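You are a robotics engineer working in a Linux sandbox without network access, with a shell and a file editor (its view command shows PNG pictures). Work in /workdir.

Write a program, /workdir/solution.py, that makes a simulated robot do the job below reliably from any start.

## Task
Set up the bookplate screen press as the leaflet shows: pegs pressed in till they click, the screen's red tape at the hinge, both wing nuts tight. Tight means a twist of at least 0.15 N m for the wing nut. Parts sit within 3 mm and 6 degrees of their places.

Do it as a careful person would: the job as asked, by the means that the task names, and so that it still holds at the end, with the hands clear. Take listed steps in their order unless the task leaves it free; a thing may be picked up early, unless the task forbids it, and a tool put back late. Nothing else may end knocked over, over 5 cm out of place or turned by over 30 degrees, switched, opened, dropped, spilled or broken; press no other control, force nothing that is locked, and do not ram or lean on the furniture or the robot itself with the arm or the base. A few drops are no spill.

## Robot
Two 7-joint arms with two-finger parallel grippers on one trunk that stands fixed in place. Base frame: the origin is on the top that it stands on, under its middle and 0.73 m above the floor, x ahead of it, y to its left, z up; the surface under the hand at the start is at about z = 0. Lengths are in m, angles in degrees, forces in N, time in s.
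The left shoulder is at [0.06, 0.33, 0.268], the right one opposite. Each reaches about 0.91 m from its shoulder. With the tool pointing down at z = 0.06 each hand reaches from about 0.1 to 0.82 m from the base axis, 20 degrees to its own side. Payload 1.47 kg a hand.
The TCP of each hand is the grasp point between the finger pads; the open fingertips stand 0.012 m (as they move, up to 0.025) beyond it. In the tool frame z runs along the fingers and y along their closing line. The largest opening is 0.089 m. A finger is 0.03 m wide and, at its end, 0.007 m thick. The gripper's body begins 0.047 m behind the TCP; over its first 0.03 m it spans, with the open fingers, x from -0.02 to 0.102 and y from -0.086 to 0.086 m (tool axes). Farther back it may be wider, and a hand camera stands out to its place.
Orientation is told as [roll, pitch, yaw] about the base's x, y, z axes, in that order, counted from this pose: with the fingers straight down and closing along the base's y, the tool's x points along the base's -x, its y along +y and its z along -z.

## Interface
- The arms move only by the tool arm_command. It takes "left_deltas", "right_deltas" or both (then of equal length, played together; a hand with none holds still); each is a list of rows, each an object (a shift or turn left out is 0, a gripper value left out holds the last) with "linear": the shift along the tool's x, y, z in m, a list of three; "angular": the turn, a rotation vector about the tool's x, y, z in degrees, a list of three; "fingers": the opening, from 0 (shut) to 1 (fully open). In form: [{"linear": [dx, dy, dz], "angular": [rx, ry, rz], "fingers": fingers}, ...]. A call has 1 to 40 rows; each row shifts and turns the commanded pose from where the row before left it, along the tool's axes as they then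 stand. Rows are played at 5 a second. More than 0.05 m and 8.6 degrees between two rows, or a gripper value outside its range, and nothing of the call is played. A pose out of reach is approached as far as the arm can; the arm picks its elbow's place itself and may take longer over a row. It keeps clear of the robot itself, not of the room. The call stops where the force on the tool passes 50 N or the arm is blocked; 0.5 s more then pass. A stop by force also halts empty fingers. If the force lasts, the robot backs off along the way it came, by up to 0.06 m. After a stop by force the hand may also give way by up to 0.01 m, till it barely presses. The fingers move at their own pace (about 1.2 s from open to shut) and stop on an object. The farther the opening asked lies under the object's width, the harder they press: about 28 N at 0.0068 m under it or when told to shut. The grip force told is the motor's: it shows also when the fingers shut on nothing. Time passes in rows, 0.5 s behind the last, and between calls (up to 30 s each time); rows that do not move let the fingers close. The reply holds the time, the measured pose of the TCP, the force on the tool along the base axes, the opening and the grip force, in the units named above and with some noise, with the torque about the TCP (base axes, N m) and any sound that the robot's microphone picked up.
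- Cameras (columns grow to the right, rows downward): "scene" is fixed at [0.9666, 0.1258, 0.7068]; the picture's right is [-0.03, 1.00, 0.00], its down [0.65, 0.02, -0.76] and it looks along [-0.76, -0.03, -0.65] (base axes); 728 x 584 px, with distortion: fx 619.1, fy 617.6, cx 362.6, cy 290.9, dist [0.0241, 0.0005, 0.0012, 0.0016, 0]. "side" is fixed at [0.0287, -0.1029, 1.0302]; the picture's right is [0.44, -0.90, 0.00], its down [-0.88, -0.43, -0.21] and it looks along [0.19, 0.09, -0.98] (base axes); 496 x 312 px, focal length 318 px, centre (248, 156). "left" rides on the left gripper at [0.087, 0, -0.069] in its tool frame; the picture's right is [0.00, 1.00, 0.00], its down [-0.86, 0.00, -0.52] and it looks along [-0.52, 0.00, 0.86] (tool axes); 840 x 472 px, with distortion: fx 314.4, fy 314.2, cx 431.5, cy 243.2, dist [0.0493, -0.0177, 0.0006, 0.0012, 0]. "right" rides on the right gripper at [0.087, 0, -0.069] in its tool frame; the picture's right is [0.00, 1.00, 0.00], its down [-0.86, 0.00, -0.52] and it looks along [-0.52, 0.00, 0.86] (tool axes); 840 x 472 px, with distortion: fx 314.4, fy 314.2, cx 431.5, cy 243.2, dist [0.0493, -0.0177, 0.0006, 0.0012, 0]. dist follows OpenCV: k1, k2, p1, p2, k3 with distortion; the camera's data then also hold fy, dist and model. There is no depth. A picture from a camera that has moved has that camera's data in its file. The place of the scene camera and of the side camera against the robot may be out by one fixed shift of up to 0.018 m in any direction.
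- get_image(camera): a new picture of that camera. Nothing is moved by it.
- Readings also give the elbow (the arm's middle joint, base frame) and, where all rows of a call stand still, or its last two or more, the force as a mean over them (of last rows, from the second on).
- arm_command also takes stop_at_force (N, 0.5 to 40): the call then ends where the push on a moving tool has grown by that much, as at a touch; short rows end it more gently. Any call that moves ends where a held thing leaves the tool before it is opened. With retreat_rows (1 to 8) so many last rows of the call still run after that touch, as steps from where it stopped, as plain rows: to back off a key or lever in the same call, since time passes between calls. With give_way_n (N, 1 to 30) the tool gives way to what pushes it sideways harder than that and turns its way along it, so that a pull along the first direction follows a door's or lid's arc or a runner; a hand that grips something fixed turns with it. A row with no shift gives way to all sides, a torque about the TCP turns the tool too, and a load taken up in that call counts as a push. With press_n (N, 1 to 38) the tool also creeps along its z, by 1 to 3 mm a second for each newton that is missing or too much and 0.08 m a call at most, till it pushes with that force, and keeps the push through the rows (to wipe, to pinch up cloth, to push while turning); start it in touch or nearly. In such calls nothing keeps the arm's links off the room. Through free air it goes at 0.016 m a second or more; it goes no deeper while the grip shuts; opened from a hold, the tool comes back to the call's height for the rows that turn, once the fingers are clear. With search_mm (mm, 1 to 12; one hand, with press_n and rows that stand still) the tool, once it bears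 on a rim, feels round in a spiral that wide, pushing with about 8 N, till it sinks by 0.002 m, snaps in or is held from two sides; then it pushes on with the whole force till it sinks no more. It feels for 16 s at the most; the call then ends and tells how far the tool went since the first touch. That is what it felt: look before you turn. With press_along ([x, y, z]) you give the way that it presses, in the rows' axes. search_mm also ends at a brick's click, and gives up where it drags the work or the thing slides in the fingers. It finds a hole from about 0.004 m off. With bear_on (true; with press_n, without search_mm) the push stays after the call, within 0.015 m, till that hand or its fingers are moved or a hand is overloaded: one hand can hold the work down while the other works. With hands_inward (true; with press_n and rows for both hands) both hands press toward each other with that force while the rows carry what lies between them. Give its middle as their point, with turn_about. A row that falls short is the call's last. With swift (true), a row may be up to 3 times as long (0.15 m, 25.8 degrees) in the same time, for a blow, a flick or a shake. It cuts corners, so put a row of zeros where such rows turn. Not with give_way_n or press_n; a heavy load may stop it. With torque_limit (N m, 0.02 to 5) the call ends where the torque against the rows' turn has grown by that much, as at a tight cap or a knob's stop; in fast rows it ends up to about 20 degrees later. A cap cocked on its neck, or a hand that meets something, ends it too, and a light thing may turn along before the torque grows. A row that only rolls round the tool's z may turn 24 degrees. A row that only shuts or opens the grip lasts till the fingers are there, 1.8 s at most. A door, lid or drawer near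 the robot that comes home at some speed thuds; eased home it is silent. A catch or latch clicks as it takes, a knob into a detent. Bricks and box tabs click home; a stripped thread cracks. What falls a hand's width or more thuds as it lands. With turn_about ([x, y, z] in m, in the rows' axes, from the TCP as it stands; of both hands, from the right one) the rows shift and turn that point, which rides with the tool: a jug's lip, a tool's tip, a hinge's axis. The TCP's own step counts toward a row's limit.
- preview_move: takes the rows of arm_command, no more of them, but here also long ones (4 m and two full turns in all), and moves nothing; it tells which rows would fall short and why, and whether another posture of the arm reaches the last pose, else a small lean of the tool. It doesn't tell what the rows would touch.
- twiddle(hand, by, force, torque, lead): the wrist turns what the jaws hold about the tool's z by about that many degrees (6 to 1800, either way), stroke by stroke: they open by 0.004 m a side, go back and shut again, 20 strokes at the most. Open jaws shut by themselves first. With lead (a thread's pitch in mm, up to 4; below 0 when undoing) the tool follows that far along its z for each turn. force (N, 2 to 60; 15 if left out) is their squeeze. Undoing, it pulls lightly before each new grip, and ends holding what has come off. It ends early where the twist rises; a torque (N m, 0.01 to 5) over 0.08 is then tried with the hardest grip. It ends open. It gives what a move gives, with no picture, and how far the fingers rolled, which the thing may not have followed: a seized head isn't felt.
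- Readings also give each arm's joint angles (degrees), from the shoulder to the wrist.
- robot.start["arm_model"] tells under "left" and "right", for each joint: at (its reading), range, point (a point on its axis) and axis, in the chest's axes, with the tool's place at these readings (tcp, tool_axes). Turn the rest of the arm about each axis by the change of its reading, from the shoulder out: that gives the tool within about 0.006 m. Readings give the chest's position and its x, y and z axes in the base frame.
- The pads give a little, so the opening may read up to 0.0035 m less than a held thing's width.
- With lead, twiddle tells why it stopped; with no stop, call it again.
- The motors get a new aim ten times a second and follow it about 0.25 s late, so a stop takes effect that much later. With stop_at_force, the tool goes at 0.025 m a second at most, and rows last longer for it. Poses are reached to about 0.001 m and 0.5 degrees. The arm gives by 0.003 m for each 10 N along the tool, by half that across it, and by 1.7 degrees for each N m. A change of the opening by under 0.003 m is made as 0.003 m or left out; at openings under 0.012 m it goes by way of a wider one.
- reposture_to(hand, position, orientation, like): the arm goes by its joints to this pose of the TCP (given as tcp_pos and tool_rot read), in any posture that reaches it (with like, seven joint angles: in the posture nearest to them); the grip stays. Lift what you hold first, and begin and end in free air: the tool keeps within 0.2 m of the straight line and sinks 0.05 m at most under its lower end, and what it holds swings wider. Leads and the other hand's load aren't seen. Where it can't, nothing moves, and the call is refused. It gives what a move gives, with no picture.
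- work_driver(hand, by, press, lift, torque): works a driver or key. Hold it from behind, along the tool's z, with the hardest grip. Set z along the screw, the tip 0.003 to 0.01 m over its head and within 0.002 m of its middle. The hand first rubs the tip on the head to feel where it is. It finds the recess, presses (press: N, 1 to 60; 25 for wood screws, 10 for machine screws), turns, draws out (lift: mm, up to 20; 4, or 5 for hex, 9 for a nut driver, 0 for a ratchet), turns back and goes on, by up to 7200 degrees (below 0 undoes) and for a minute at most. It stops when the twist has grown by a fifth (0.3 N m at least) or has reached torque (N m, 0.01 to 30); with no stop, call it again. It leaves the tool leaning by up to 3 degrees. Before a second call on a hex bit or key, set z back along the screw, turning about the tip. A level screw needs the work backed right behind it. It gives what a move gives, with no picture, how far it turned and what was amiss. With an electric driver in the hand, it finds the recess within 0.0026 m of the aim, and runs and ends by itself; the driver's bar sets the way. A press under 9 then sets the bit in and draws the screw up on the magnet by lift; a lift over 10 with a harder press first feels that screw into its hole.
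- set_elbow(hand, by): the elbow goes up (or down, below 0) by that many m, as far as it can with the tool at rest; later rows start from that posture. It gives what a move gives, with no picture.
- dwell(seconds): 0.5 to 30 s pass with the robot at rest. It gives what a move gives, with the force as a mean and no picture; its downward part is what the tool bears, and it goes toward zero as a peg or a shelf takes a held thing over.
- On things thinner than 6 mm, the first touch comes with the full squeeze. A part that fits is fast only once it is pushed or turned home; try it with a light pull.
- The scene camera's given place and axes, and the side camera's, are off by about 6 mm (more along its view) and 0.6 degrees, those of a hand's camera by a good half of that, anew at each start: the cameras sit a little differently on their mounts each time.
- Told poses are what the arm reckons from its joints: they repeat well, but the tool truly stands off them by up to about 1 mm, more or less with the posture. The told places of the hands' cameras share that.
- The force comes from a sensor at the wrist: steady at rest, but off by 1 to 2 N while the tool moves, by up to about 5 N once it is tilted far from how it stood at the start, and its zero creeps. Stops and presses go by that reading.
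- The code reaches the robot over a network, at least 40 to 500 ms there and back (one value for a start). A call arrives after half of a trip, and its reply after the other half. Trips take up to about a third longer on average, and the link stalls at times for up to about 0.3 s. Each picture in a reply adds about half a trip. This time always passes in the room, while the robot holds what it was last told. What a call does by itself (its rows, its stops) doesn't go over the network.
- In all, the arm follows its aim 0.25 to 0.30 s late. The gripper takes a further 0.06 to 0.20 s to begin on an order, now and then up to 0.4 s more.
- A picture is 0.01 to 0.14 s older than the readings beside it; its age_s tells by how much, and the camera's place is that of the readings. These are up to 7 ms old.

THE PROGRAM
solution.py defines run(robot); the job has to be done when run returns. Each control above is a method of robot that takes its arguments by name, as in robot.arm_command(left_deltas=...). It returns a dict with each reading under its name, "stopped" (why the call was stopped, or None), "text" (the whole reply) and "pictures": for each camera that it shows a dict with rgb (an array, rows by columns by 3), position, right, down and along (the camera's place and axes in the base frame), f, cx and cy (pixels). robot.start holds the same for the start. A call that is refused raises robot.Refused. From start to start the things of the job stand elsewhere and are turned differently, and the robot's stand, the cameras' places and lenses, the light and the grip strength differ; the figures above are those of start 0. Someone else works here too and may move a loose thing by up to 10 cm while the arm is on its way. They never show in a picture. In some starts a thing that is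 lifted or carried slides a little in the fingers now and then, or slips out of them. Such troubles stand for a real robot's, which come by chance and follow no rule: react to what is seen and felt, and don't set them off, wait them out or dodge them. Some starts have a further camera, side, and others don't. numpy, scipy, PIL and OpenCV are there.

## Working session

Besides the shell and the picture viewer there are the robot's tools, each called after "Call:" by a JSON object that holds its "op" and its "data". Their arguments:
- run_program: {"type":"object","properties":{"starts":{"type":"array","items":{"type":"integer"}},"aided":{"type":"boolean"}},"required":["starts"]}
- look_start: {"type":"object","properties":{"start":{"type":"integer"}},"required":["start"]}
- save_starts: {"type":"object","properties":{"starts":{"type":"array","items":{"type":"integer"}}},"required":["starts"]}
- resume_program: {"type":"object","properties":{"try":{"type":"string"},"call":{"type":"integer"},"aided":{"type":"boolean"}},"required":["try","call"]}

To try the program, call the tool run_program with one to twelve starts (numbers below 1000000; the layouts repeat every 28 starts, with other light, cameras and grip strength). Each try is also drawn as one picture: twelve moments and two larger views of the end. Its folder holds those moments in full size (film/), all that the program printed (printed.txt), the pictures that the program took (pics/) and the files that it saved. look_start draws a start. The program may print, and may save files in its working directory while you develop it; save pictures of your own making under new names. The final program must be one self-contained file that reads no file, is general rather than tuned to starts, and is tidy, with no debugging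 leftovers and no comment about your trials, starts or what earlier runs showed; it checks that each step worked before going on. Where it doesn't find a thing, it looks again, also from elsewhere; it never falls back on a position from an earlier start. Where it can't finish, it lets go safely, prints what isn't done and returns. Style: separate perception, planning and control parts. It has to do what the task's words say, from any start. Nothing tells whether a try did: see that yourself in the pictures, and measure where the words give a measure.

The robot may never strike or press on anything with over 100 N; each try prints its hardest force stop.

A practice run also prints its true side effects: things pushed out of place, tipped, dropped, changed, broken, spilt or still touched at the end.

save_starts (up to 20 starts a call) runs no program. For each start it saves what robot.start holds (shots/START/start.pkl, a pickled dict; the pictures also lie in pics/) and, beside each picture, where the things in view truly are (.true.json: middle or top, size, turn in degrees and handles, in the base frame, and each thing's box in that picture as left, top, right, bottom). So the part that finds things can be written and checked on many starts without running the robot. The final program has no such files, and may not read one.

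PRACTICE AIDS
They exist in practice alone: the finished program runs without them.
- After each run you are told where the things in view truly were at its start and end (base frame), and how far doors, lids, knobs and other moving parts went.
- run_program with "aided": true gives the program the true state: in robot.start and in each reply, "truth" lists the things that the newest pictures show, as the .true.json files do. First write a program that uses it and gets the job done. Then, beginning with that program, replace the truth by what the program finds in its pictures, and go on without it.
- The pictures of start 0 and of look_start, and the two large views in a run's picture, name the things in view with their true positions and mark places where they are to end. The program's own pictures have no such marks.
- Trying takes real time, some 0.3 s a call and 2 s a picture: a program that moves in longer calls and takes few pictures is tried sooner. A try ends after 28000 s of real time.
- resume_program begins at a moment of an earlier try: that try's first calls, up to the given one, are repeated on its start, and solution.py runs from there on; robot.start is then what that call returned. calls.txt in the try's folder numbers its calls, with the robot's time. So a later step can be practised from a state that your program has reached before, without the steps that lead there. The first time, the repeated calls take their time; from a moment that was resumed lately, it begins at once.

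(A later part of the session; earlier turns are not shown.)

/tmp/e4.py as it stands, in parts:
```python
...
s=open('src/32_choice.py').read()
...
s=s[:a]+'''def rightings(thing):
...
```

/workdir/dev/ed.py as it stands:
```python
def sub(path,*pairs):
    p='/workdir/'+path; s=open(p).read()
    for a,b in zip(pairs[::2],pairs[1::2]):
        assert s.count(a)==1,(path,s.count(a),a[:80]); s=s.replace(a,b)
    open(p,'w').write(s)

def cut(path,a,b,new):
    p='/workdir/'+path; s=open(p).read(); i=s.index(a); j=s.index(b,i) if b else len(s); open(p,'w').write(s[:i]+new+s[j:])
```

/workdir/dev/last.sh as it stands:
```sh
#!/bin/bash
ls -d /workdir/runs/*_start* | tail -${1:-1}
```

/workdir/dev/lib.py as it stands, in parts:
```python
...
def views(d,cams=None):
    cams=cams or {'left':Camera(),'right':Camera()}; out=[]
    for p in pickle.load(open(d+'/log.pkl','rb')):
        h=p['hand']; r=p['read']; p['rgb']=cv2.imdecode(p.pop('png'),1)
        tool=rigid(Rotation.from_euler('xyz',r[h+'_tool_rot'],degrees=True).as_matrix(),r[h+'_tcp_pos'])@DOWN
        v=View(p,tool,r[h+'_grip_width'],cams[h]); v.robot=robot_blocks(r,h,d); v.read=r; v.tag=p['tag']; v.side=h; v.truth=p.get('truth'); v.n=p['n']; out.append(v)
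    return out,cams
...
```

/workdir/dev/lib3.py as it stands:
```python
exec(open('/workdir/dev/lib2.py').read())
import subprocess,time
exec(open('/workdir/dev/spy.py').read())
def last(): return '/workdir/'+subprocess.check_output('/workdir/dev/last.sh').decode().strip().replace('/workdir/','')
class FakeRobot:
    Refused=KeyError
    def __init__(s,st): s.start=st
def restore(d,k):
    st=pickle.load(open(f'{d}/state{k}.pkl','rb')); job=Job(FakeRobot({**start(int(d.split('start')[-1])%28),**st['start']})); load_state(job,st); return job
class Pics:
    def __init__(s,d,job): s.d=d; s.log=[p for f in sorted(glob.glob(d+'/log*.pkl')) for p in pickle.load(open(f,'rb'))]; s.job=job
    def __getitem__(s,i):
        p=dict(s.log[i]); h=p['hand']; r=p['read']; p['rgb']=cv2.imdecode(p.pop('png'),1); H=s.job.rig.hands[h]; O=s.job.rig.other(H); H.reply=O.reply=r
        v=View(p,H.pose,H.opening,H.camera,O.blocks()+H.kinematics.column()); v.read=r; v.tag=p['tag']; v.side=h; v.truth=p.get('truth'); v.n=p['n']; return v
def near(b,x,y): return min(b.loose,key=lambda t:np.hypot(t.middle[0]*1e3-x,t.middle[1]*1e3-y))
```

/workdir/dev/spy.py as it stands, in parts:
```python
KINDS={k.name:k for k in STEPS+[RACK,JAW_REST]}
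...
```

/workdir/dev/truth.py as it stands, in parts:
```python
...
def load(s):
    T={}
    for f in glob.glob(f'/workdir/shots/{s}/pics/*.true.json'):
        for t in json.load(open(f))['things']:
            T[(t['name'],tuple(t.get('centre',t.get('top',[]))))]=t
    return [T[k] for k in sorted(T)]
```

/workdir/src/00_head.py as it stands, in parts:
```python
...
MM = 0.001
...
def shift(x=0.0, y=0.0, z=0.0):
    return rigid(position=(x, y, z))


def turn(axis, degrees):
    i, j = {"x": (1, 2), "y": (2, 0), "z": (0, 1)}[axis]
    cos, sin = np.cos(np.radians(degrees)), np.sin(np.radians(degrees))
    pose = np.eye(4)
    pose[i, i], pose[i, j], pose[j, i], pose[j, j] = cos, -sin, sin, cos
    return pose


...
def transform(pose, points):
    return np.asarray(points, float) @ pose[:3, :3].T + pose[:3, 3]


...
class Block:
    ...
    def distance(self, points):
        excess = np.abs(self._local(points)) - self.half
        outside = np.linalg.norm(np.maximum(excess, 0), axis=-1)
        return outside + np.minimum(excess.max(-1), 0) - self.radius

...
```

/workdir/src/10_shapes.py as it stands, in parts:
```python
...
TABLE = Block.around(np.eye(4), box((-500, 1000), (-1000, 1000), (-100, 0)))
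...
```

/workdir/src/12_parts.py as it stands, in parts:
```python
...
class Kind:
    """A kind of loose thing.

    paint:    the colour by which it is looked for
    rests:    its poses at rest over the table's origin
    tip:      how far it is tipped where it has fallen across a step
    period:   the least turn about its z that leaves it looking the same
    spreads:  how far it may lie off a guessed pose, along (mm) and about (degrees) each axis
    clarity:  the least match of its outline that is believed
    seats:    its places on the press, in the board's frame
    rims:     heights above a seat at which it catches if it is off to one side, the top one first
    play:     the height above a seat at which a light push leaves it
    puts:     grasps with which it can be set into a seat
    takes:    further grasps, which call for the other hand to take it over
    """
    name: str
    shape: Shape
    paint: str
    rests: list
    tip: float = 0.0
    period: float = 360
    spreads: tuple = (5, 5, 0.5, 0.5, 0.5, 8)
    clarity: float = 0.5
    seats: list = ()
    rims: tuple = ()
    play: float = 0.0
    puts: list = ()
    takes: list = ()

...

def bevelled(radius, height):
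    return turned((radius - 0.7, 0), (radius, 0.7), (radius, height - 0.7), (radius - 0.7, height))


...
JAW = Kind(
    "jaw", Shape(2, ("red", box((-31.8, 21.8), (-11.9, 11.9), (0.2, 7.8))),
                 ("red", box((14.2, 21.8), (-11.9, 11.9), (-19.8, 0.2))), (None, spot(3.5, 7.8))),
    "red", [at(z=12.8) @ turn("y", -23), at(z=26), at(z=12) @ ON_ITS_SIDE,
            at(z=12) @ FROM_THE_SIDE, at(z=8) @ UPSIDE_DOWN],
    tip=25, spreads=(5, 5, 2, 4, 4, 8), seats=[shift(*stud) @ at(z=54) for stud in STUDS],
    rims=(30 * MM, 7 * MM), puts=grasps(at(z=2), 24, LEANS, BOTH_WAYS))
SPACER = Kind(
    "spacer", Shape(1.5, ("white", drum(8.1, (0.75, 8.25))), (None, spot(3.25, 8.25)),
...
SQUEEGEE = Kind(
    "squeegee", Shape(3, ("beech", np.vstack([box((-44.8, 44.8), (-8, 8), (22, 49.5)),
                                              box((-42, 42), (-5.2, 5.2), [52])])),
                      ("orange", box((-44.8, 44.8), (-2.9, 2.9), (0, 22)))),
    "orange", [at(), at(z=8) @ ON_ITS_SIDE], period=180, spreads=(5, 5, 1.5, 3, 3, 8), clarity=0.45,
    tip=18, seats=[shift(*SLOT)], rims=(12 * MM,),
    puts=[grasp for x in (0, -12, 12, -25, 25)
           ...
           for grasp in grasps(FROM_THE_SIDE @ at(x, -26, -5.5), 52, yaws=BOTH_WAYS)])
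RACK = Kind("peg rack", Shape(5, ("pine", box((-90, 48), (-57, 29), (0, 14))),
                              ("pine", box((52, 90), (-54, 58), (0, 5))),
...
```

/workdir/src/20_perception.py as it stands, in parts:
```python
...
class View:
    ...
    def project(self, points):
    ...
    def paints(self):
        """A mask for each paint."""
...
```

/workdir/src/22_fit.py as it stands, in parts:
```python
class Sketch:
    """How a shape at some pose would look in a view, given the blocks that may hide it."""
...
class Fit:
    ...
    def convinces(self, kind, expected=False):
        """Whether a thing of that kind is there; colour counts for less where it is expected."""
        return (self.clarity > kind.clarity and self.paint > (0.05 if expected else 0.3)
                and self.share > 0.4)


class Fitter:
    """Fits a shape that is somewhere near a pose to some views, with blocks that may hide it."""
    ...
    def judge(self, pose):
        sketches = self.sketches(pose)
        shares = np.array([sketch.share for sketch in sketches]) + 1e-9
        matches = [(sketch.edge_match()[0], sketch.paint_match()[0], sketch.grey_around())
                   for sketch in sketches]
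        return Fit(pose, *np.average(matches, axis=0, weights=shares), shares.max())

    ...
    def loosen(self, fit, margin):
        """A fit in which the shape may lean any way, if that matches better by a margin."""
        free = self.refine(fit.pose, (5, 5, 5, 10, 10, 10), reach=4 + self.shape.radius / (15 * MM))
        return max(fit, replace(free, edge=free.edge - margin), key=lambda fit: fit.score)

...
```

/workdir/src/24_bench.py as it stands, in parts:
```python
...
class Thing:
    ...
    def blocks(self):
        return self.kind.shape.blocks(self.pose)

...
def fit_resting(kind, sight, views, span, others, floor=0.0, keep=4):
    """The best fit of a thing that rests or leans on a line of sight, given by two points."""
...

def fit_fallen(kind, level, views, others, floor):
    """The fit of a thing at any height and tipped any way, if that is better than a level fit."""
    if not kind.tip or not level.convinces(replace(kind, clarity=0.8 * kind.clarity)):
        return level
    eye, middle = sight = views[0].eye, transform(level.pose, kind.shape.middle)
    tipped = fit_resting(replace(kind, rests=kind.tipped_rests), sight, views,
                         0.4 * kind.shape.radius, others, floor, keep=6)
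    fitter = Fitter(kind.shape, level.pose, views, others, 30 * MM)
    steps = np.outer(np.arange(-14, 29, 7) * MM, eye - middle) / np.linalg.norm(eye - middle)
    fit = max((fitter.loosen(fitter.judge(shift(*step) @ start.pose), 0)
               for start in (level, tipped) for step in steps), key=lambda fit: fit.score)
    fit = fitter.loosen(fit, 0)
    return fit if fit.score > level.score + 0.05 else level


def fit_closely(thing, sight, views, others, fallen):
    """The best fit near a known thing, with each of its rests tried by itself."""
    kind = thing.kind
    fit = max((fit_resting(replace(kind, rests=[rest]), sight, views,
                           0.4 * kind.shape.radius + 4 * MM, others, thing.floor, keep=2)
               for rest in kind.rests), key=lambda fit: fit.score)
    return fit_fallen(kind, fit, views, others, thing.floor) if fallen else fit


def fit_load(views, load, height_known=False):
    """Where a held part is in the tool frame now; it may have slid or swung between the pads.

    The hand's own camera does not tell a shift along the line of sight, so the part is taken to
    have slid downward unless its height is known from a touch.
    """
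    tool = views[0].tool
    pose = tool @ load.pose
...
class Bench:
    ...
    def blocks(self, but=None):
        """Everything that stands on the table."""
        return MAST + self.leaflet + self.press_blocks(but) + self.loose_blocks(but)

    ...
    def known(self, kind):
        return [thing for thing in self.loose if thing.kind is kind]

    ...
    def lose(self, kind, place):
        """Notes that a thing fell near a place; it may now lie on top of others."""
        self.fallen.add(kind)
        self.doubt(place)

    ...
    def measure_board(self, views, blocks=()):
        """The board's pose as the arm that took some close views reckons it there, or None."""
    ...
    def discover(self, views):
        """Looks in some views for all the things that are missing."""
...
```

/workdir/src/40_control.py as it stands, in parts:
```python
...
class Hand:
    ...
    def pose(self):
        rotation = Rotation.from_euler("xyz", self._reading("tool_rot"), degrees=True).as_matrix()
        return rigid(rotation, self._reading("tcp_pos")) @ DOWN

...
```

```bash
cd /workdir; cat src/40_control.py; sed -n 40,81p src/10_shapes.py
```

```text
# ======================================================================================
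# Control
# ======================================================================================

class Hand:
    """One arm with its gripper and camera. It keeps track of its aim, the commanded pose."""
    ROW_SHIFT, ROW_TURN, CALL_ROWS = 40 * MM, 8.0, 40
    HOP = 40.0
    STIFFNESS = 2 / MM
    TWIST_GIVE = 1.7
    TOUCH = 8.0

    def __init__(self, robot, side):
        self.robot, self.side, self.sign = robot, side, 1 if side == "left" else -1
        self.kinematics, self.camera = Kinematics(robot.start, side), Camera()
        self.reply, self.load, self.tare, self.twist_tare = robot.start, None, np.zeros(3), 0.0
        self.aim = self.pose
        self.park = shift(0.2, self.sign * 0.52, 0.26) @ turn("z", self.sign * 100) @ DOWN
        self.parked_blocks = self.kinematics.blocks(self.kinematics.solve(self.park)[0][0],
                                                    self.park, MAX_OPENING, Kinematics.BERTH)

    # ---- Readings

    def _reading(self, name):
        return np.array(self.reply[f"{self.side}_{name}"], float)

    @property
    def pose(self):
        rotation = Rotation.from_euler("xyz", self._reading("tool_rot"), degrees=True).as_matrix()
        return rigid(rotation, self._reading("tcp_pos")) @ DOWN

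    @property
    def joints(self):
        return self._reading("joint angles")

    @property
    def opening(self):
        return float(self._reading("grip_width"))

    @property
    def force(self):
        return self._reading("force") - self.tare

    @property
    def twist(self):
        return float(self._reading("moment")[2]) - self.twist_tare

    @property
    def clicked(self):
        return "snap" in str(self.reply.get("heard"))

    def blocks(self, berth=0.0):
        return self.kinematics.blocks(self.joints, self.pose, self.opening, berth)

    def load_blocks(self):
        return self.load.kind.shape.blocks(self.pose @ self.load.pose) if self.load else []

    def holds(self, grasp):
        """Whether the fingers have stopped on a grasp's thing; with slack, it may have turned."""
        least = grasp.width / 3 if grasp.slack else max(grasp.width / 2, grasp.width - 4 * MM)
        return least < self.opening < grasp.width + grasp.slack + 2.5 * MM

    @property
    def has_lost_load(self):
        return self.opening < min(self.load.width / 2, 10 * MM)

    def check_load(self):
        if self.has_lost_load:
            raise Trouble(f"the {self.load.kind.name} slipped out of the fingers")

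    # ---- Free moves

    def _send(self, rows, **options):
        self.reply = self.robot.arm_command(**{f"{self.side}_deltas": rows}, **options)

    def follow(self, poses, step=ROW_SHIFT, twist=ROW_TURN, **options):
        """Moves through some poses; tells whether nothing stopped the hand."""
        marks = [self.aim]
        for goal in poses:
            start, (distance, angle) = marks[-1], gap(marks[-1], goal)
            count = max(1, int(np.ceil(max(distance / step, angle / twist) - 1e-6)))
            marks += [blend(start, goal, (k + 1) / count) for k in range(count)]
        rows = [dict(zip(("linear", "angular"), (part.tolist() for part in difference(a, b))))
                for a, b in zip(marks, marks[1:])]
        for first in range(0, len(rows), self.CALL_ROWS):
            self._send(rows[first:first + self.CALL_ROWS], **options)
            if self.reply["stopped"] or any("out of reach" in key for key in self.reply):
                self.aim = self.pose
                return False
        self.aim = poses[-1]
        return True

    def move(self, *poses, **options):
        """Moves through some poses, and makes sure of it."""
        if not self.follow(poses, **options):
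            self._check_arrival(poses[-1])

    def _check_arrival(self, goal):
        if self.reply["stopped"]:
            if self.load:
                self.check_load()
            raise Trouble(f"the {self.side} hand was {self.reply['stopped']}")
        if not close(self.pose, goal, 4 * MM, 3):
            self.aim = self.pose
            raise Trouble(f"the {self.side} hand did not reach its goal")

    def sweep(self, way, goal):
        """Goes along a way of postures to a goal pose, in short hops."""
        hops = np.vstack([np.linspace(a, b, int(Router.swing(a, b) / self.HOP) + 2)[1:]
                          for a, b in zip(way, way[1:])])
        poses = [*self.kinematics.forward(hops)[0][:-1], goal]
        for start, joints, pose in zip([way[0], *hops], hops, poses):
            self._hop(start, joints, pose)
        self.settle(1.5 * MM)

    def _hop(self, start, joints, pose):
        """Goes from one posture to another by the joints; in close quarters, by rows instead."""
        angles = Rotation.from_matrix((pose @ DOWN)[:3, :3]).as_euler("xyz", degrees=True)
        try:
            self.reply = self.robot.reposture_to(hand=self.side, position=pose[:3, 3].tolist(),
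                                                 orientation=angles.tolist(), like=joints.tolist())
        except self.robot.Refused:
            self.move(*self.kinematics.forward(np.linspace(start, joints, 9)[1:-1])[0], pose)
        else:
            self.aim = self.pose if self.reply["stopped"] else pose
            self._check_arrival(pose)

    def settle(self, tolerance=0.8 * MM):
        """Corrects what the tool is off its aim in free air."""
        goal = self.aim
        for _ in range(3):
            distance, angle = gap(self.pose, goal)
            if distance < tolerance and angle < 0.5:
                break
            self.aim = blend(goal, self.pose, 1.0 if distance > 1.5 * MM else 0.6)
            self.move(goal)
            self.aim = goal

    def grip(self, opening):
        if abs(opening - self.opening) > 1.5 * MM:
            self._send([{"fingers": float(np.clip(opening / MAX_OPENING, 0, 1))}])

    def rest(self):
        """Comes to rest in free air and takes what the wrist then bears as no force."""
        self.reply = self.robot.dwell(seconds=0.5)
        self.tare, self.twist_tare = self._reading("force"), self._reading("moment")[2]

    def look(self, others):
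        self.rest()
        picture = self.robot.get_image(camera=self.side)["pictures"][self.side]
        return View(picture, self.pose, self.opening, self.camera,
                    [*others, *self.kinematics.column()])

    # ---- Moves that expect a touch

    def advance(self, goal):
        """Goes straight to a pose unless it touches something; returns how far it fell short."""
        if self.follow([goal], step=5 * MM, stop_at_force=self.TOUCH):
            return 0.0
        return gap(self.pose, goal)[0]

    def take(self, tool, grasp, name):
        """Goes the last way to a tool pose and shuts the fingers on the thing there."""
        opening = self.opening
        self.move(backed(tool, min(STAND_OFF, gap(self.pose, tool)[0])))
        short = self.advance(backed(tool, 8 * MM))
        if not short:
            self.settle(1.0 * MM)
            short = self.advance(tool)
        if short > 2.5 * MM:
            raise Trouble(f"the fingers were held up on their way to the {name}")
        self.grip(0)
        if not self.holds(grasp):
            self.grip(opening)
            raise Trouble(f"the fingers did not close on the {name}")

    def let_go(self, opening):
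        """Takes the push off what the fingers hold, opens them and rises clear."""
        self.load = None
        self.relax()
        self.grip(opening)
        self.move(raised(self.aim, 10 * MM), step=5 * MM)
        self.move(raised(self.aim, STAND_OFF - 10 * MM))

    def lower(self, goal, limit):
        """Steps down onto a pose till a force or a click stops it; returns its height over it.

        In free air the tool is kept over the goal; in touch it gives way to side forces, and goes
        against the outward creep of an arm that pushes down.
        """
        inward = (self.kinematics.base - goal[:3, 3])[:2]
        inward /= np.linalg.norm(inward)
        for _ in range(70):
            force, miss = self.force, (goal - self.pose)[:3, 3]
            if force[2] > limit or miss[2] > 5 * MM:
                break
            if np.linalg.norm(force) < 1.2:
                drop, side = 2 * MM, 0.5 * miss[:2] * (np.linalg.norm(miss[:2]) > 0.4 * MM)
            else:
                drop, side = 1.2 * MM, 0.7 * force[:2] / self.STIFFNESS
                side += 0.5 * drop * inward * (force[2] > 2)
            self.move(shift(*side, -drop) @ self.aim)
            if self.clicked:
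                break
        return self.pose[2, 3] - goal[2, 3]

    def relax(self, push=1.0):
        """Gives way till only a light push downward is left."""
        for _ in range(4):
            excess = self.force - (0, 0, push)
            if np.linalg.norm(excess * (0.5, 0.5, 1)) < 1.8:
                break
            drift = self.pose[:3, 3] - self.aim[:3, 3]
            share = 1 - push / max(push, self.force[2])
            step = share * drift if self.force[2] > 5 else excess * (0.2 * MM, 0.2 * MM, 0.4 * MM)
            self.move(shift(*step) @ self.aim)

    def slide(self, direction, limit):
        """Slides a held part by small steps till it meets a force; tells whether it did."""
        self.relax()
        for _ in range(14):
            self.move(shift(*0.6 * MM * direction) @ self.aim)
            if -self.force @ direction > limit:
                return True
        return False

    def roll(self, angle, lead, torque):
        """Turns a nut along its thread; tells whether it met the torque on the way."""
        self.follow([self.aim @ shift(z=lead * part / 360) @ turn("z", part)
                     for part in (angle / 2, angle)], twist=18, torque_limit=torque)
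        if self.reply["stopped"] and "torque" not in self.reply["stopped"]:
            raise Trouble(f"the {self.side} hand was stopped ({self.reply['stopped']})")
        return bool(self.reply["stopped"])

    def regrip(self, angle, opening):
        """Opens the fingers, rolls by an angle and shuts them again."""
        self.relax()
        self.grip(opening)
        self.move(self.aim @ turn("z", angle / 2), self.aim @ turn("z", angle), twist=23)
        self.grip(0)

    def wrench(self, angle, torque):
        """Turns a nut on by small steps, up to an angle; tells whether it took the torque."""
        for _ in range(int(angle / 4)):
            if self.twist < torque:
                self.move(self.aim @ turn("z", 4))
        twist = self.twist
        self.move(self.aim @ turn("z", -self.TWIST_GIVE * twist))
        return twist >= torque


class Rig:
    """Both arms among the things on the bench; while one works, the other is parked."""

    def __init__(self, robot):
        self.hands = {side: Hand(robot, side) for side in ("left", "right")}
        self.bench = Bench(min(-0.42, self.hands["right"].pose[1, 3] - 0.14))
        self.shunned = []

    def other(self, hand):
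        return self.hands["right" if hand.side == "left" else "left"]

    def surroundings(self, but=None):
        return self.bench.blocks(but) + self.bench.walls + [TABLE]

    def planner(self, hand, but=None, also=()):
        blocks = [*self.surroundings(but), *self.other(hand).parked_blocks, *also]
        return Planner(hand.side, hand.kinematics, blocks, self.shunned)

    def planners(self, but=None, also=()):
        return [self.planner(hand, but, also) for hand in self.hands.values()]

    @contextmanager
    def risking(self, tool):
        """Shuns a tool pose from now on if what is done with it fails."""
        self.shunned.append(tool)
        yield
        self.shunned.pop()

    def handiest(self, plans):
        """The cheapest of some plans if the way there is counted, too."""
        return min(filter(None, plans), default=None,
                   key=lambda plan: plan.cost + gap(self.hands[plan.side].pose, plan.tool)[0])

    def move(self, hand, goal, joints=None):
        """Brings a hand to a pose by a clear way, with the other hand staying where it is."""
        other = self.other(hand)
        blocks = self.surroundings() + other.blocks(Kinematics.BERTH) + other.load_blocks()
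        points = np.vstack([*hand_skin(round(hand.opening, 3), coarse=True),
                            *([load_skin(hand.load)] if hand.load else [])])
        posture = hand.kinematics.solve(goal, joints)[0][0]
        way = Router(hand.kinematics, blocks, points, hand.joints, posture).route()
        if way is None:
            raise Trouble(f"there is no clear way for the {hand.side} hand")
        hand.sweep(way, goal)

    def park(self, hand):
        if gap(hand.pose, hand.park)[0] > 10 * MM:
            self.move(hand, hand.park)

    def travel(self, hand, goal, joints=None):
        self.park(self.other(hand))
        self.move(hand, goal, joints)

    def look(self, hand):
        return hand.look(self.other(hand).blocks())

    def approach(self, plan):
        """Brings the opened fingers before a planned grasp; returns the picture from there."""
        hand = self.hands[plan.side]
        with self.risking(plan.tool):
            self.travel(hand, backed(plan.tool, STAND_OFF), plan.joints)
        hand.grip(plan.opening)
        return self.look(hand)

    def measure_load(self, hand, height_known=False):
        """Measures how a hand holds its load; returns the picture.

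        If the load seems to have slid, it is seen once more against another background.
        """
        views = [self.look(hand)]
        hand.check_load()
        pose = fit_load(views, hand.load, height_known)
        if not close(pose, hand.load.pose, 2.5 * MM, 4):
            aim = hand.aim
            hand.advance(raised(aim, 20 * MM))
            views.append(self.look(hand))
            hand.move(aim)
            pose = fit_load(views, hand.load, height_known)
        hand.load.pose = pose
        return views[0]

    def view_of(self, target, distance, yaw, lean, hands=None):
        """A picture of a point from about the given direction, or None if no hand can take it."""
        hands = hands or [hand for hand in self.hands.values() if not hand.load]
        plan = self.handiest([self.planner(hand).sight(target, distance, yaw, lean)
                              for hand in hands])
        if plan is None:
            return None
        hand = self.hands[plan.side]
        with self.risking(plan.tool):
            self.travel(hand, plan.tool, plan.joints)
        return self.look(hand)
# ---- The press board. Its frame lies on the table under the middle of the hinge; x points from
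# the pegs to the hinge.

BOARD_TOP = 20 * MM
YELLOW_HOLES = np.array([(-85, 25, 20), (-85, -25, 20), (-122, 54, 20)]) * MM
BLACK_HOLES = np.array([(-187, 68, 20), (-187, -68, 20)]) * MM
RINGS = np.vstack([YELLOW_HOLES, BLACK_HOLES])
RING_RADIUS = 8.15 * MM
STUDS = np.array([(-32, 55, 0), (-32, -55, 0)]) * MM
SLOT = np.array([-132, -110, 20]) * MM
TABLE_TOP = box((-530, 270), (-610, 610), [0])


def board_shape():
    solids = [box((-212.2, 10.3), (-125.1, 105.2), (0, 19.9)),
              box((-65, -3), (-89, 89), (31, 34)),
              box((-46, -42.7), (-89, 89), (34, 43)),
              box((-183.8, -80.2), (-121, -99), (20, 32.1)),
              np.vstack([box((-178, -86), (-113.6, -106.4), [32.1]), SLOT + (0, 0, 12.2 * MM)])]
    for side in (1, -1):
        solids += [box((-65, -46), (side * 86, side * 89), (34, 43)),
                   box((-21.5, -6.5), (side * 39, side * 42), (34, 41)),
                   box((-21.5, -6.5), (side * 68, side * 71), (34, 41)),
                   box((-7, 7), (side * 90.2, side * 101), (20, 39.5)),
                   drum(2.8, (34, 84), (-32, side * 55), 12),
                   drum(2.8, (20, 26), (-122, side * 36), 12)]
    solids += [spot(radius, 20, ring[:2]) for ring in RINGS / MM for radius in (3, 7.1, 9.3)]
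    return Shape(3, *[(None, corners) for corners in solids])


BOARD = board_shape()

# ---- The leaflet. Its frame lies under the middle of its lower edge; x points away from the press.

LEAFLET_LEAN = turn("y", 30)
LEAFLET_HALF_WIDTH = 210 * MM


def leaflet_blocks(pose, half_width=LEAFLET_HALF_WIDTH):
    across = (-half_width / MM, half_width / MM)
    return [Block.around(pose @ LEAFLET_LEAN, box((0, 90), across, (0, 307))),
            Block.around(pose, box((0, 195), across, (0, 8)))]
```

```bash
cd /workdir; export OMP_NUM_THREADS=1; cat > /tmp/scr.py <<'E'
exec(open('/workdir/dev/lib3.py').read())
for d in sorted(glob.glob('/workdir/runs/046_*')):
    log=[p for f in sorted(glob.glob(d+'/log*.pkl')) for p in pickle.load(open(f,'rb'))]
    prev=None; B=None; out=[]
    for i,p in enumerate(log):
        T={t['name']:t for t in p['truth'] or []}
        b=[t for n,t in T.items() if 'board' in n]; s=[t for n,t in T.items() if 'screen' in n and 'board' not in n]
        if b: B=b[0]
        if s and B is not None and p['tag'][:3] in('jaw','spa','win','squ'):
            a=np.radians(B.get('turn',0)); R=np.array([[np.cos(a),np.sin(a)],[-np.sin(a),np.cos(a)]])
            o=np.r_[R@(np.array(s[0]['centre'])-B['centre'])[:2]*1e3,s[0]['centre'][2]*1e3,s[0].get('turn',0)-B.get('turn',0)]
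            if prev is None or np.abs(o-prev).max()>1.6: out.append(f"{i} {p['tag']} {o.round(1)}"); prev=o
    print(d[-3:],out)
E
python3 /tmp/scr.py
```

```text
270 ['41 jaw 1 [-20.   9.  45.   0.]']
280 ['31 jaw 1 [-20.  10.  45.   0.]']
283 ['41 jaw 1 [-20.  10.  45.   0.]']
284 ['32 jaw 1 [-20.  10.  45.   0.]', '90 jaw 2 [-24.  10.  45.   0.]']
285 ['33 jaw 1 [-20.  10.  45.   0.]']
286 ['27 jaw 1 [-20.  11.  45.   0.]']
287 ['35 jaw 1 [-20.   9.  45.   0.]']
288 ['31 jaw 1 [-21.  10.  45.   0.]', '75 jaw 2 [-25.  10.  44.   0.]']
289 ['27 jaw 1 [-20.   9.  45.   0.]']
290 ['28 jaw 1 [-20.  10.  45.   0.]']
291 ['35 jaw 1 [-21.  10.  45.   0.]']
292 ['35 jaw 1 [-20.  10.  45.   0.]']
```

```bash
cd /workdir; export OMP_NUM_THREADS=1; sed -n '/^class View/,/^def /p' src/20_perception.py; head -5 dev/lib2.py; cat dev/ed.py; sed -n '/^class Block/,/^class Shape/p' src/00_head.py
```

```text
class View:
    """A picture of a hand camera with the geometry to measure in it.

    robot lists the blocks of the robot's other parts as they stood at that moment.
    """

    def __init__(self, picture, tool, opening, camera, robot=()):
        self.rgb = picture["rgb"]
        axes = np.array([picture["right"], picture["down"], picture["along"]]).T
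        self.told = rigid(Rotation.from_matrix(axes).as_matrix(), picture["position"])
        self.focus = np.array([picture["f"], picture.get("fy", picture["f"])])
        self.middle = np.array([picture["cx"], picture["cy"]])
        self.lens = np.array(picture.get("dist", np.zeros(5)), float)
        self.tool, self.opening, self.camera = tool, opening, camera
        self.robot = list(robot)
        self.remount(camera.mount)

    def remount(self, mount):
        self.pose = self.told @ nudge(mount)

    def carried_to(self, tool):
        """The same picture as if it had been taken with the tool at another pose."""
        view = copy.copy(self)
        view.pose, view.tool, view.robot = tool @ invert(self.tool) @ self.pose, tool, []
        return view

    def without(self, blocks):
        """The same picture with what some blocks cover left out of account."""
        view = copy.copy(self)
        view.free = self.free * (1 - self.cover([block.corners for block in blocks]))
        return view

    @property
    def eye(self):
        return self.pose[:3, 3]

    def project(self, points):
        local = (np.asarray(points) - self.eye) @ self.pose[:3, :3]
        flat = np.clip(local[..., :2] / np.maximum(local[..., 2:], MM), -30, 30)
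        x, y = flat[..., 0], flat[..., 1]
        k1, k2, p1, p2, k3 = self.lens
        square = np.minimum(x * x + y * y, 3.0)
        radial = 1 + square * (k1 + square * (k2 + square * k3))
        bent = np.stack([x * radial + 2 * p1 * x * y + p2 * (square + 2 * x * x),
                         y * radial + 2 * p2 * x * y + p1 * (square + 2 * y * y)], -1)
        return bent * self.focus + self.middle

    def rays(self, pixels):
        bent = (np.reshape(pixels, (-1, 1, 2)) - self.middle) / self.focus
        flat = cv2.undistortPoints(bent, np.eye(3), self.lens).reshape(-1, 2)
        return np.c_[flat, np.ones(len(flat))] @ self.pose[:3, :3].T

    def ground(self, pixels, height):
        """Where the lines of sight of some pixels meet a level plane."""
        rays = self.rays(pixels)
        return self.eye + rays * ((height - self.eye[2]) / rays[:, 2:])

    def sample(self, image, points):
        """Looks up a grid of points in an image of this view; outside it reads zero."""
        return look_up(image, self.project(points))

    def cover(self, solids, grow=0):
        """The mask of the pixels that some convex solids cover."""
        mask = np.zeros(self.rgb.shape[:2], np.uint8)
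        shares = np.linspace(0, 1, 9)[:, None, None, None]
        for corners in solids:
            if len(corners) <= 8:
                corners = (corners * shares + corners[:, None] * (1 - shares)).reshape(-1, 3)
            corners = corners[(corners - self.eye) @ self.pose[:3, 2] > 0.01]
            if len(corners) > 2:
                hull = cv2.convexHull(np.int32(self.project(corners) * 8))
                cv2.fillConvexPoly(mask, hull, 1, shift=3)
        return cv2.dilate(mask, disc(grow)) if grow else mask

    @cached_property
    def free(self):
        """The mask of the pixels that the own hand leaves free."""
        hand = finger_boxes(self.opening) + HAND_BOXES[:1]
        mask = 1 - self.cover([transform(self.tool, corners) for corners in hand], 3)
        return np.float32(np.pad(mask[3:-3, 3:-3], 3))

    def shows(self, points, blocks=()):
        """Which points are in the picture and not hidden by the hand or by some blocks."""
        if not len(points):
            return np.zeros(0, bool)
        shown = self.sample(self.free, points[None])[0] > 0.99
        for block in blocks:
            shown &= ~block.hides(points, self.eye)
        return shown

    @cached_property
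    def tones(self):
        """The picture, a little smoothed, with the dark tones spread out."""
        return cv2.GaussianBlur(np.float32(self.rgb / self.camera.white) ** 0.7, (0, 0), 0.6)

    @cached_property
    def edges(self):
        """How sharp an edge runs through each pixel, as a vector at twice its normal's angle."""
        dx, dy = (cv2.Scharr(self.tones, -1, *order) / 32 for order in ((1, 0), (0, 1)))
        doubled = np.dstack([(dx * dx - dy * dy).sum(2), (2 * dx * dy).sum(2)])
        return doubled / (np.linalg.norm(doubled, axis=2, keepdims=True) + EDGE_STEP ** 2)

    @cached_property
    def paints(self):
        """A mask for each paint."""
        balanced = cv2.GaussianBlur(np.float32(self.rgb / self.camera.white), (0, 0), 0.7)
        hue, saturation, value = cv2.split(cv2.cvtColor(balanced, cv2.COLOR_RGB2HSV))
        return {name: np.uint8(((hue - hues[0]) % 360 <= hues[1] - hues[0])
                                 & (saturations[0] <= saturation) & (saturation <= saturations[1])
                                 & (values[0] <= value) & (value <= values[1]))
                for name, (hues, saturations, values) in PAINTS.items()}


def look_up(image, pixels):
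exec(open('/workdir/dev/lib.py').read())
CAL=pickle.load(open('/workdir/dev/cal.pkl','rb'))
def cviews(d):
    cams={h:Camera(*CAL[(d,h)][:2]) for h in('left','right') if (d,h) in CAL}
    ok=set(cams); cams={h:cams.get(h,Camera()) for h in('left','right')}
def sub(path,*pairs):
    p='/workdir/'+path; s=open(p).read()
    for a,b in zip(pairs[::2],pairs[1::2]):
        assert s.count(a)==1,(path,s.count(a),a[:80]); s=s.replace(a,b)
    open(p,'w').write(s)

def cut(path,a,b,new):
    p='/workdir/'+path; s=open(p).read(); i=s.index(a); j=s.index(b,i) if b else len(s); open(p,'w').write(s[:i]+new+s[j:])
class Block:
    """An obstacle: a box with rounded edges, given by its middle's pose and its half sizes."""
    pose: np.ndarray
    half: np.ndarray
    radius: float = 0.0

    @classmethod
    def around(cls, pose, corners, radius=0.0):
        low, high = corners.min(0), corners.max(0)
        return cls(pose @ shift(*(low + high) / 2), (high - low) / 2, radius)

    def _local(self, points):
        return (points - self.pose[:3, 3]) @ self.pose[:3, :3]

    @property
    def corners(self):
        if not self.radius:
            return transform(self.pose, box(*[(-1, 1)] * 3) / MM * self.half)
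        signs = np.array([row for row in itertools.product((-1, 0, 1), repeat=3) if any(row)])
        bulge = signs / np.linalg.norm(signs, axis=1, keepdims=True) * self.radius
        return transform(self.pose, signs * self.half + bulge)

    def distance(self, points):
        excess = np.abs(self._local(points)) - self.half
        outside = np.linalg.norm(np.maximum(excess, 0), axis=-1)
        return outside + np.minimum(excess.max(-1), 0) - self.radius

    def _crossings(self, points, rays):
        """How far along the rays from some points the block is entered and left."""
        points, rays = self._local(points), rays @ self.pose[:3, :3] + 1e-12
        half = self.half + 0.8 * self.radius
        near, far = (-half - points) / rays, (half - points) / rays
        return np.minimum(near, far).max(1), np.maximum(near, far).min(1)

    def hides(self, points, eye):
        """Which points this block hides from an eye."""
        enters, leaves = self._crossings(points, eye - points)
        return np.maximum(enters, 0.01) < np.minimum(leaves, 1)

    def top(self, points):
        """The height of its top over each of some points, or zero."""
        enters, leaves = self._crossings(points * (1, 1, 0), UP)
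        return np.where(enters < leaves, leaves, 0)


class Shape:
```

```bash
cd /workdir; export OMP_NUM_THREADS=1; cat > dev/t_atop.py <<'E'
exec(open('/workdir/dev/lib3.py').read())
C=pickle.load(open('/workdir/dev/atop.pkl','rb')); cur=None; part=int(sys.argv[1]); sel=[int(a) for a in sys.argv[2:]] or [j for j,a in enumerate(C) if len(a[5])>=6 and a[3][2]>0.02]
N=bad=none=0; t0=time.time()
for j in sel[part::2]:
    d,k,n,c,tilt,idx=C[j]; job=restore(d,k-1); b=job.bench; P=Pics(d,job); kind=KINDS[n]
    b.loose=[t for t in b.loose if t.kind is not kind]; base=list(b.loose); b.lose(kind,c); out=f'{j} z{c[2]*1e3:.0f} t{tilt}:'
    b.SEARCH_ORDER=[kind]; show=False
    for i in idx[1:5]:
        v=P[i]; b.loose=list(base); b.measure_board([v]) if i==idx[1] else 0; t=time.time(); b.discover([v]); T=[t for t in b.known(kind) if np.linalg.norm(t.middle-c)<0.06]
        if not T: out+=' | none'; none+=1; continue
        th=min(T,key=lambda t:np.linalg.norm(t.middle-c)); N+=1
        e=np.linalg.norm(th.middle-c)*1e3; dt=np.degrees(np.arccos(th.pose[2,2]))-(tilt or 0)
        if e>6 or abs(dt)>12: bad+=1; show=True; out+=f' | e{e:.0f} t{dt:.0f} {th.score:.2f}'
        else: out+=' | ok'
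    if show: print(out,flush=True)
print('N',N,'bad',bad,'none',none,'time',round(time.time()-t0))
E
(python3 dev/t_atop.py 0 > /tmp/a0.txt & python3 dev/t_atop.py 1 > /tmp/a1.txt; wait); cat /tmp/a0.txt /tmp/a1.txt
```

```text
3 z62 t103: | e39 t-67 0.89 | ok | e11 t1 1.17 | e6 t1 1.20
12 z64 t106: | e16 t-57 1.05 | e8 t54 1.26 | e11 t-0 1.02 | e16 t72 0.95
25 z25 t23: | e9 t-10 1.34 | ok | ok | none
27 z54 t173: | e29 t-169 1.19 | e21 t-170 1.28 | none | e30 t-152 0.67
57 z30 t122: | e26 t-91 0.91 | e14 t51 1.03 | e25 t-99 0.93 | e9 t30 0.90
69 z49 t74: | e10 t-49 0.96 | ok | ok | ok
78 z65 t105: | e40 t64 0.58 | none | e15 t65 1.01 | e15 t69 0.99
86 z48 t0: | e17 t154 1.07 | e5 t20 1.15 | e7 t162 1.09 | ok
110 z54 t176: | e20 t-166 1.35 | e33 t-171 1.03 | ok | none
N 32 bad 24 none 4 time 231
6 z34 t180: | e17 t-160 1.23 | e15 t-177 0.93 | e18 t-178 1.27 | ok
16 z22 t90: | none | e26 t-23 1.13 | none | e23 t-15 0.67
26 z50 t172: | e9 t0 1.10 | e24 t-160 1.16 | e22 t-166 1.21 | ok
29 z60 t152: | ok | e39 t-129 1.03 | e38 t26 0.79 | ok
62 z25 t155: | e7 t13 0.94 | e20 t-131 1.24 | e16 t-129 1.29 | none
74 z21 t84: | ok | e17 t-1 0.92 | none | none
84 z48 t89: | e3 t-15 1.22 | ok | none | ok
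91 z64 t91: | none | e14 t63 0.90 | e31 t-61 0.98 | none
N 24 bad 17 none 8 time 242
```

```bash
cd /workdir; export OMP_NUM_THREADS=1; cp -r src old/src_ctx12a; cat > /tmp/e.py <<'E'
exec(open('/workdir/dev/ed.py').read())
cut('src/24_bench.py','def fit_fallen','def fit_closely','''def fit_fallen(kind, level, views, others, floor):
    """The fit of a thing at any height and tipped any way, if that is better than a level fit.

    A fit counts for less if it sinks into something or leaves some of the thing's colour bare.
    """
    def cover(view, pose):
        return view.cover([block.corners for block in kind.shape.blocks(pose)], 1)

    def belief(fit):
        points = transform(fit.pose, kind.shape.points)
        sunk = -min(block.distance(points).min() for block in near)
        bare = np.mean([1 - cover(view, fit.pose)[patch].mean() if patch.any() else 0
                        for view, patch in zip(views, patches)])
        return fit.score - 0.02 * max(0, sunk / MM - 2) - bare

    if not kind.falls or not level.convinces(replace(kind, clarity=0.6 * kind.clarity)):
        return level
    eye, middle = sight = views[0].eye, transform(level.pose, kind.shape.middle)
    near = [TABLE, *(block for block in others if block.distance(middle) < 0.1)]
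    patches = [view.patch(kind.paint, cover(view, level.pose)) for view in views]
    fitter = Fitter(kind.shape, level.pose, views, others, 30 * MM)
    steps = np.outer(np.arange(-14, 29, 7) * MM, eye - middle) / np.linalg.norm(eye - middle)
    starts = [fit_resting(replace(kind, rests=rests), sight, views, 0.5 * kind.shape.radius,
                          others, floor, keep=3) for rests in kind.falls]
    fit = max((fitter.loosen(fitter.judge(shift(*step) @ start.pose), 0)
               for start in sorted([level, *starts], key=belief)[-3:] for step in steps), key=belief)
    fit = max(fit, fitter.loosen(fit, 0), key=belief)
    return fit if belief(fit) > belief(level) + 0.05 else level


''')
sub('src/20_perception.py','''    @cached_property
    def free(self):''','''    def patch(self, paint, seed):
        """The mask of the areas of a colour that touch another mask."""
        labels = cv2.connectedComponents(self.paints[paint] & np.uint8(self.free))[1]
        return np.isin(labels, labels[seed > 0]) & (labels > 0)

    @cached_property
    def free(self):''')
sub('src/12_parts.py','''    tip:      how far it is tipped where it has fallen across a step
''','''    falls:    for each side on which it may land, its poses there, level or tipped across a step
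''','''    tip: float = 0.0
''','''    falls: list = ()
''','''    @property
    def tipped_rests(self):
        poses = [turn(axis, angle) @ rest
                 for rest in self.rests for axis in "xy" for angle in (-self.tip, self.tip)]
        return [shift(z=-transform(pose, self.shape.corners)[:, 2].min()) @ pose for pose in poses]

''','','''def bevelled(''','''def tipped(shape, side, angle):
    """The poses of a shape that lies turned onto one side, level or tipped by an angle."""
    poses = [side, *(turn(axis, tip) @ side for axis in "xy" for tip in (-angle, angle))]
    return [shift(z=-transform(pose, shape.corners)[:, 2].min()) @ pose for pose in poses]


def bevelled(''','''    tip=25, spreads''','''    spreads''','''    tip=18, seats''','''    seats''','''SPACER = Kind(''','''JAW.falls = [tipped(JAW.shape, side, 25) for side in (*JAW.rests, turn("y", 90))]
SPACER = Kind(''','''RACK = Kind(''','''SQUEEGEE.falls = [tipped(SQUEEGEE.shape, side, 18) for side in SQUEEGEE.rests]
RACK = Kind(''')
E
python3 /tmp/e.py; grep -n "tipped" src/*.py | grep -v '"""'; (python3 dev/t_atop.py 0 > /tmp/a0.txt & python3 dev/t_atop.py 1 > /tmp/a1.txt; wait); cat /tmp/a0.txt /tmp/a1.txt
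```

```text
src/12_parts.py:41:    falls:    for each side on which it may land, its poses there, level or tipped across a step
src/12_parts.py:88:def tipped(shape, side, angle):
src/12_parts.py:140:JAW.falls = [tipped(JAW.shape, side, 25) for side in (*JAW.rests, turn("y", 90))]
src/12_parts.py:169:SQUEEGEE.falls = [tipped(SQUEEGEE.shape, side, 18) for side in SQUEEGEE.rests]
src/32_choice.py:342:        tipped = easiest(turns, pose @ grasp.tool) @ pose
src/32_choice.py:343:        tool = tipped @ grasp.tool
src/32_choice.py:345:                - transform(tipped, thing.kind.shape.corners)[:, 2].min())
src/50_job.py:196:            tipped = easiest(rightings(thing), hand.pose) @ thing.pose
src/50_job.py:197:            hand.load.rest = rigid(tipped[:3, :3], thing.middle)
3 z62 t103: | ok | ok | e18 t-7 1.05 | e6 t1 1.20
12 z64 t106: | ok | e8 t54 1.26 | ok | e16 t72 0.95
27 z54 t173: | e19 t-166 1.23 | ok | none | none
57 z30 t122: | ok | e5 t53 1.12 | ok | ok
69 z49 t74: | e5 t-66 0.90 | ok | ok | ok
78 z65 t105: | ok | e8 t12 0.95 | ok | e15 t69 0.99
86 z48 t0: | ok | ok | e19 t176 0.97 | ok
110 z54 t176: | ok | e19 t-171 1.14 | ok | none
N 32 bad 11 none 4 time 284
6 z34 t180: | e16 t-159 1.23 | ok | e17 t-141 1.27 | ok
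16 z22 t90: | none | ok | none | e10 t0 0.62
26 z50 t172: | ok | e17 t-159 1.28 | e22 t-166 1.21 | e9 t-144 1.03
29 z60 t152: | ok | e24 t-146 1.02 | e13 t-0 0.64 | ok
62 z25 t155: | e7 t13 0.94 | ok | ok | none
74 z21 t84: | ok | e8 t2 0.96 | none | none
84 z48 t89: | e3 t-15 1.22 | ok | none | ok
91 z64 t91: | ok | e20 t63 0.86 | e2 t-88 0.77 | ok
N 26 bad 13 none 6 time 310
```

```bash
cd /workdir; export OMP_NUM_THREADS=1; sed -i 's/^def tipped(/def landings(/; s/\[tipped(/[landings(/' src/12_parts.py; cat > /tmp/ov.py <<'E'
exec(open('/workdir/dev/lib3.py').read())
C=pickle.load(open('/workdir/dev/atop.pkl','rb')); tiles=[]
for a in sys.argv[1:]:
    j,m=map(int,a.split(':'))
    d,k,n,c,tilt,idx=C[j]; job=restore(d,k-1); b=job.bench; P=Pics(d,job); kind=KINDS[n]
    b.loose=[t for t in b.loose if t.kind is not kind]; b.lose(kind,c); b.SEARCH_ORDER=[kind]
    b.measure_board([P[idx[1]]]); v=P[idx[1+m]]; b.discover([v]); th=min(b.known(kind),key=lambda t:np.linalg.norm(t.middle-c))
    u=v.project(c).astype(int); R=55; Z=3
    im=cv2.resize(np.pad(v.rgb,((R,R),(R,R),(0,0)))[u[1]:u[1]+2*R,u[0]:u[0]+2*R],None,fx=Z,fy=Z,interpolation=cv2.INTER_CUBIC).copy()
    for p in Sketch(v,kind.shape,th.pose,b.blocks(but=th)).pixels: cv2.circle(im,tuple(((p-u+R+.33)*Z).astype(int).tolist()),1,(0,255,0),-1)
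    pts=transform(th.pose,kind.shape.points); print(a,'sunk',round(-min(k.distance(pts).min() for k in b.blocks(but=th)+[TABLE])*1e3,1),'floor',round(th.floor*1e3),'z',round(th.middle[2]*1e3),round(c[2]*1e3))
    cv2.putText(im,a,(5,15),0,.5,(255,255,0)); tiles.append(im)
while len(tiles)%4: tiles.append(tiles[0]*0)
cv2.imwrite('/tmp/m.png',np.vstack([np.hstack(tiles[i:i+4]) for i in range(0,len(tiles),4)])[...,::-1])
E
python3 /tmp/ov.py 27:0 110:1 6:0 6:2 26:1 26:2 12:1 29:1
```

```text
27:0 sunk 1.7 floor 0 z 35 54
110:1 sunk 1.1 floor 0 z 35 54
6:0 sunk 9.6 floor 0 z 18 34
6:2 sunk 2.0 floor 0 z 19 34
26:1 sunk 2.0 floor 0 z 33 50
26:2 sunk 6.2 floor 0 z 28 50
12:1 sunk 0.7 floor 34 z 57 64
29:1 sunk 1.5 floor 0 z 37 60
```

View /tmp/m.png

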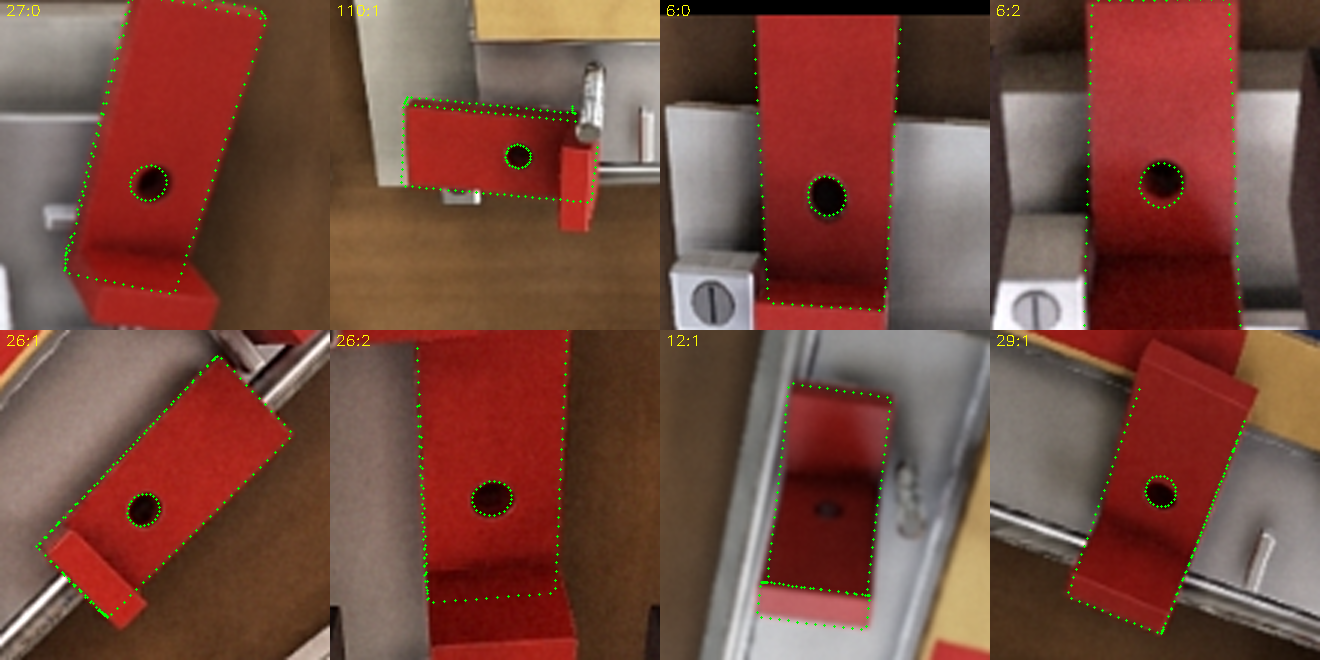

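```bash
cd /workdir; export OMP_NUM_THREADS=1; cat > /tmp/e.py <<'E'
exec(open('/workdir/dev/ed.py').read())
cut('src/24_bench.py','    if not kind.falls or','def fit_closely','''    def best_above(height):
        starts = [fit_resting(replace(kind, rests=rests), sight, views, 0.5 * kind.shape.radius,
                              others, height, keep=3) for rests in kind.falls]
        best = max((fitter.loosen(fitter.judge(shift(*step) @ start.pose), 0)
                    for start in sorted([level, *starts], key=belief)[-3:] for step in steps),
                   key=belief)
        return max(best, fitter.loosen(best, 0), key=belief)

    if not kind.falls or not level.convinces(replace(kind, clarity=0.6 * kind.clarity)):
        return level
    eye, middle = sight = views[0].eye, transform(level.pose, kind.shape.middle)
    near = [TABLE, *(block for block in others if block.distance(middle) < 0.1)]
    patches = [view.patch(kind.paint, cover(view, level.pose)) for view in views]
    fitter = Fitter(kind.shape, level.pose, views, others, 30 * MM)
    steps = np.outer(np.arange(-14, 29, 7) * MM, eye - middle) / np.linalg.norm(eye - middle)
    fit = best_above(floor)
    if (height := transform(fit.pose, kind.shape.middle)[2]) > floor + 16 * MM:
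        fit = max(fit, best_above(height), key=belief)
    return fit if belief(fit) > belief(level) + 0.05 else level


''')
E
python3 /tmp/e.py; (python3 dev/t_atop.py 0 > /tmp/a0.txt & python3 dev/t_atop.py 1 > /tmp/a1.txt; wait); cat /tmp/a0.txt /tmp/a1.txt
```

```text
3 z62 t103: | ok | ok | e18 t-7 1.05 | e6 t1 1.20
12 z64 t106: | ok | e8 t54 1.26 | ok | e16 t72 0.95
27 z54 t173: | e19 t-166 1.23 | ok | none | none
57 z30 t122: | ok | e5 t53 1.12 | ok | ok
69 z49 t74: | e5 t-66 0.90 | ok | ok | ok
78 z65 t105: | ok | e8 t12 0.95 | ok | e15 t69 0.99
86 z48 t0: | ok | ok | e19 t176 0.97 | ok
N 32 bad 10 none 4 time 373
16 z22 t90: | none | ok | none | e10 t0 0.62
29 z60 t152: | ok | e22 t-148 1.04 | e13 t-0 0.64 | ok
62 z25 t155: | e7 t13 0.94 | ok | ok | none
74 z21 t84: | ok | e8 t2 0.96 | none | none
91 z64 t91: | ok | e20 t63 0.86 | e2 t-88 0.77 | ok
N 26 bad 7 none 6 time 396
```

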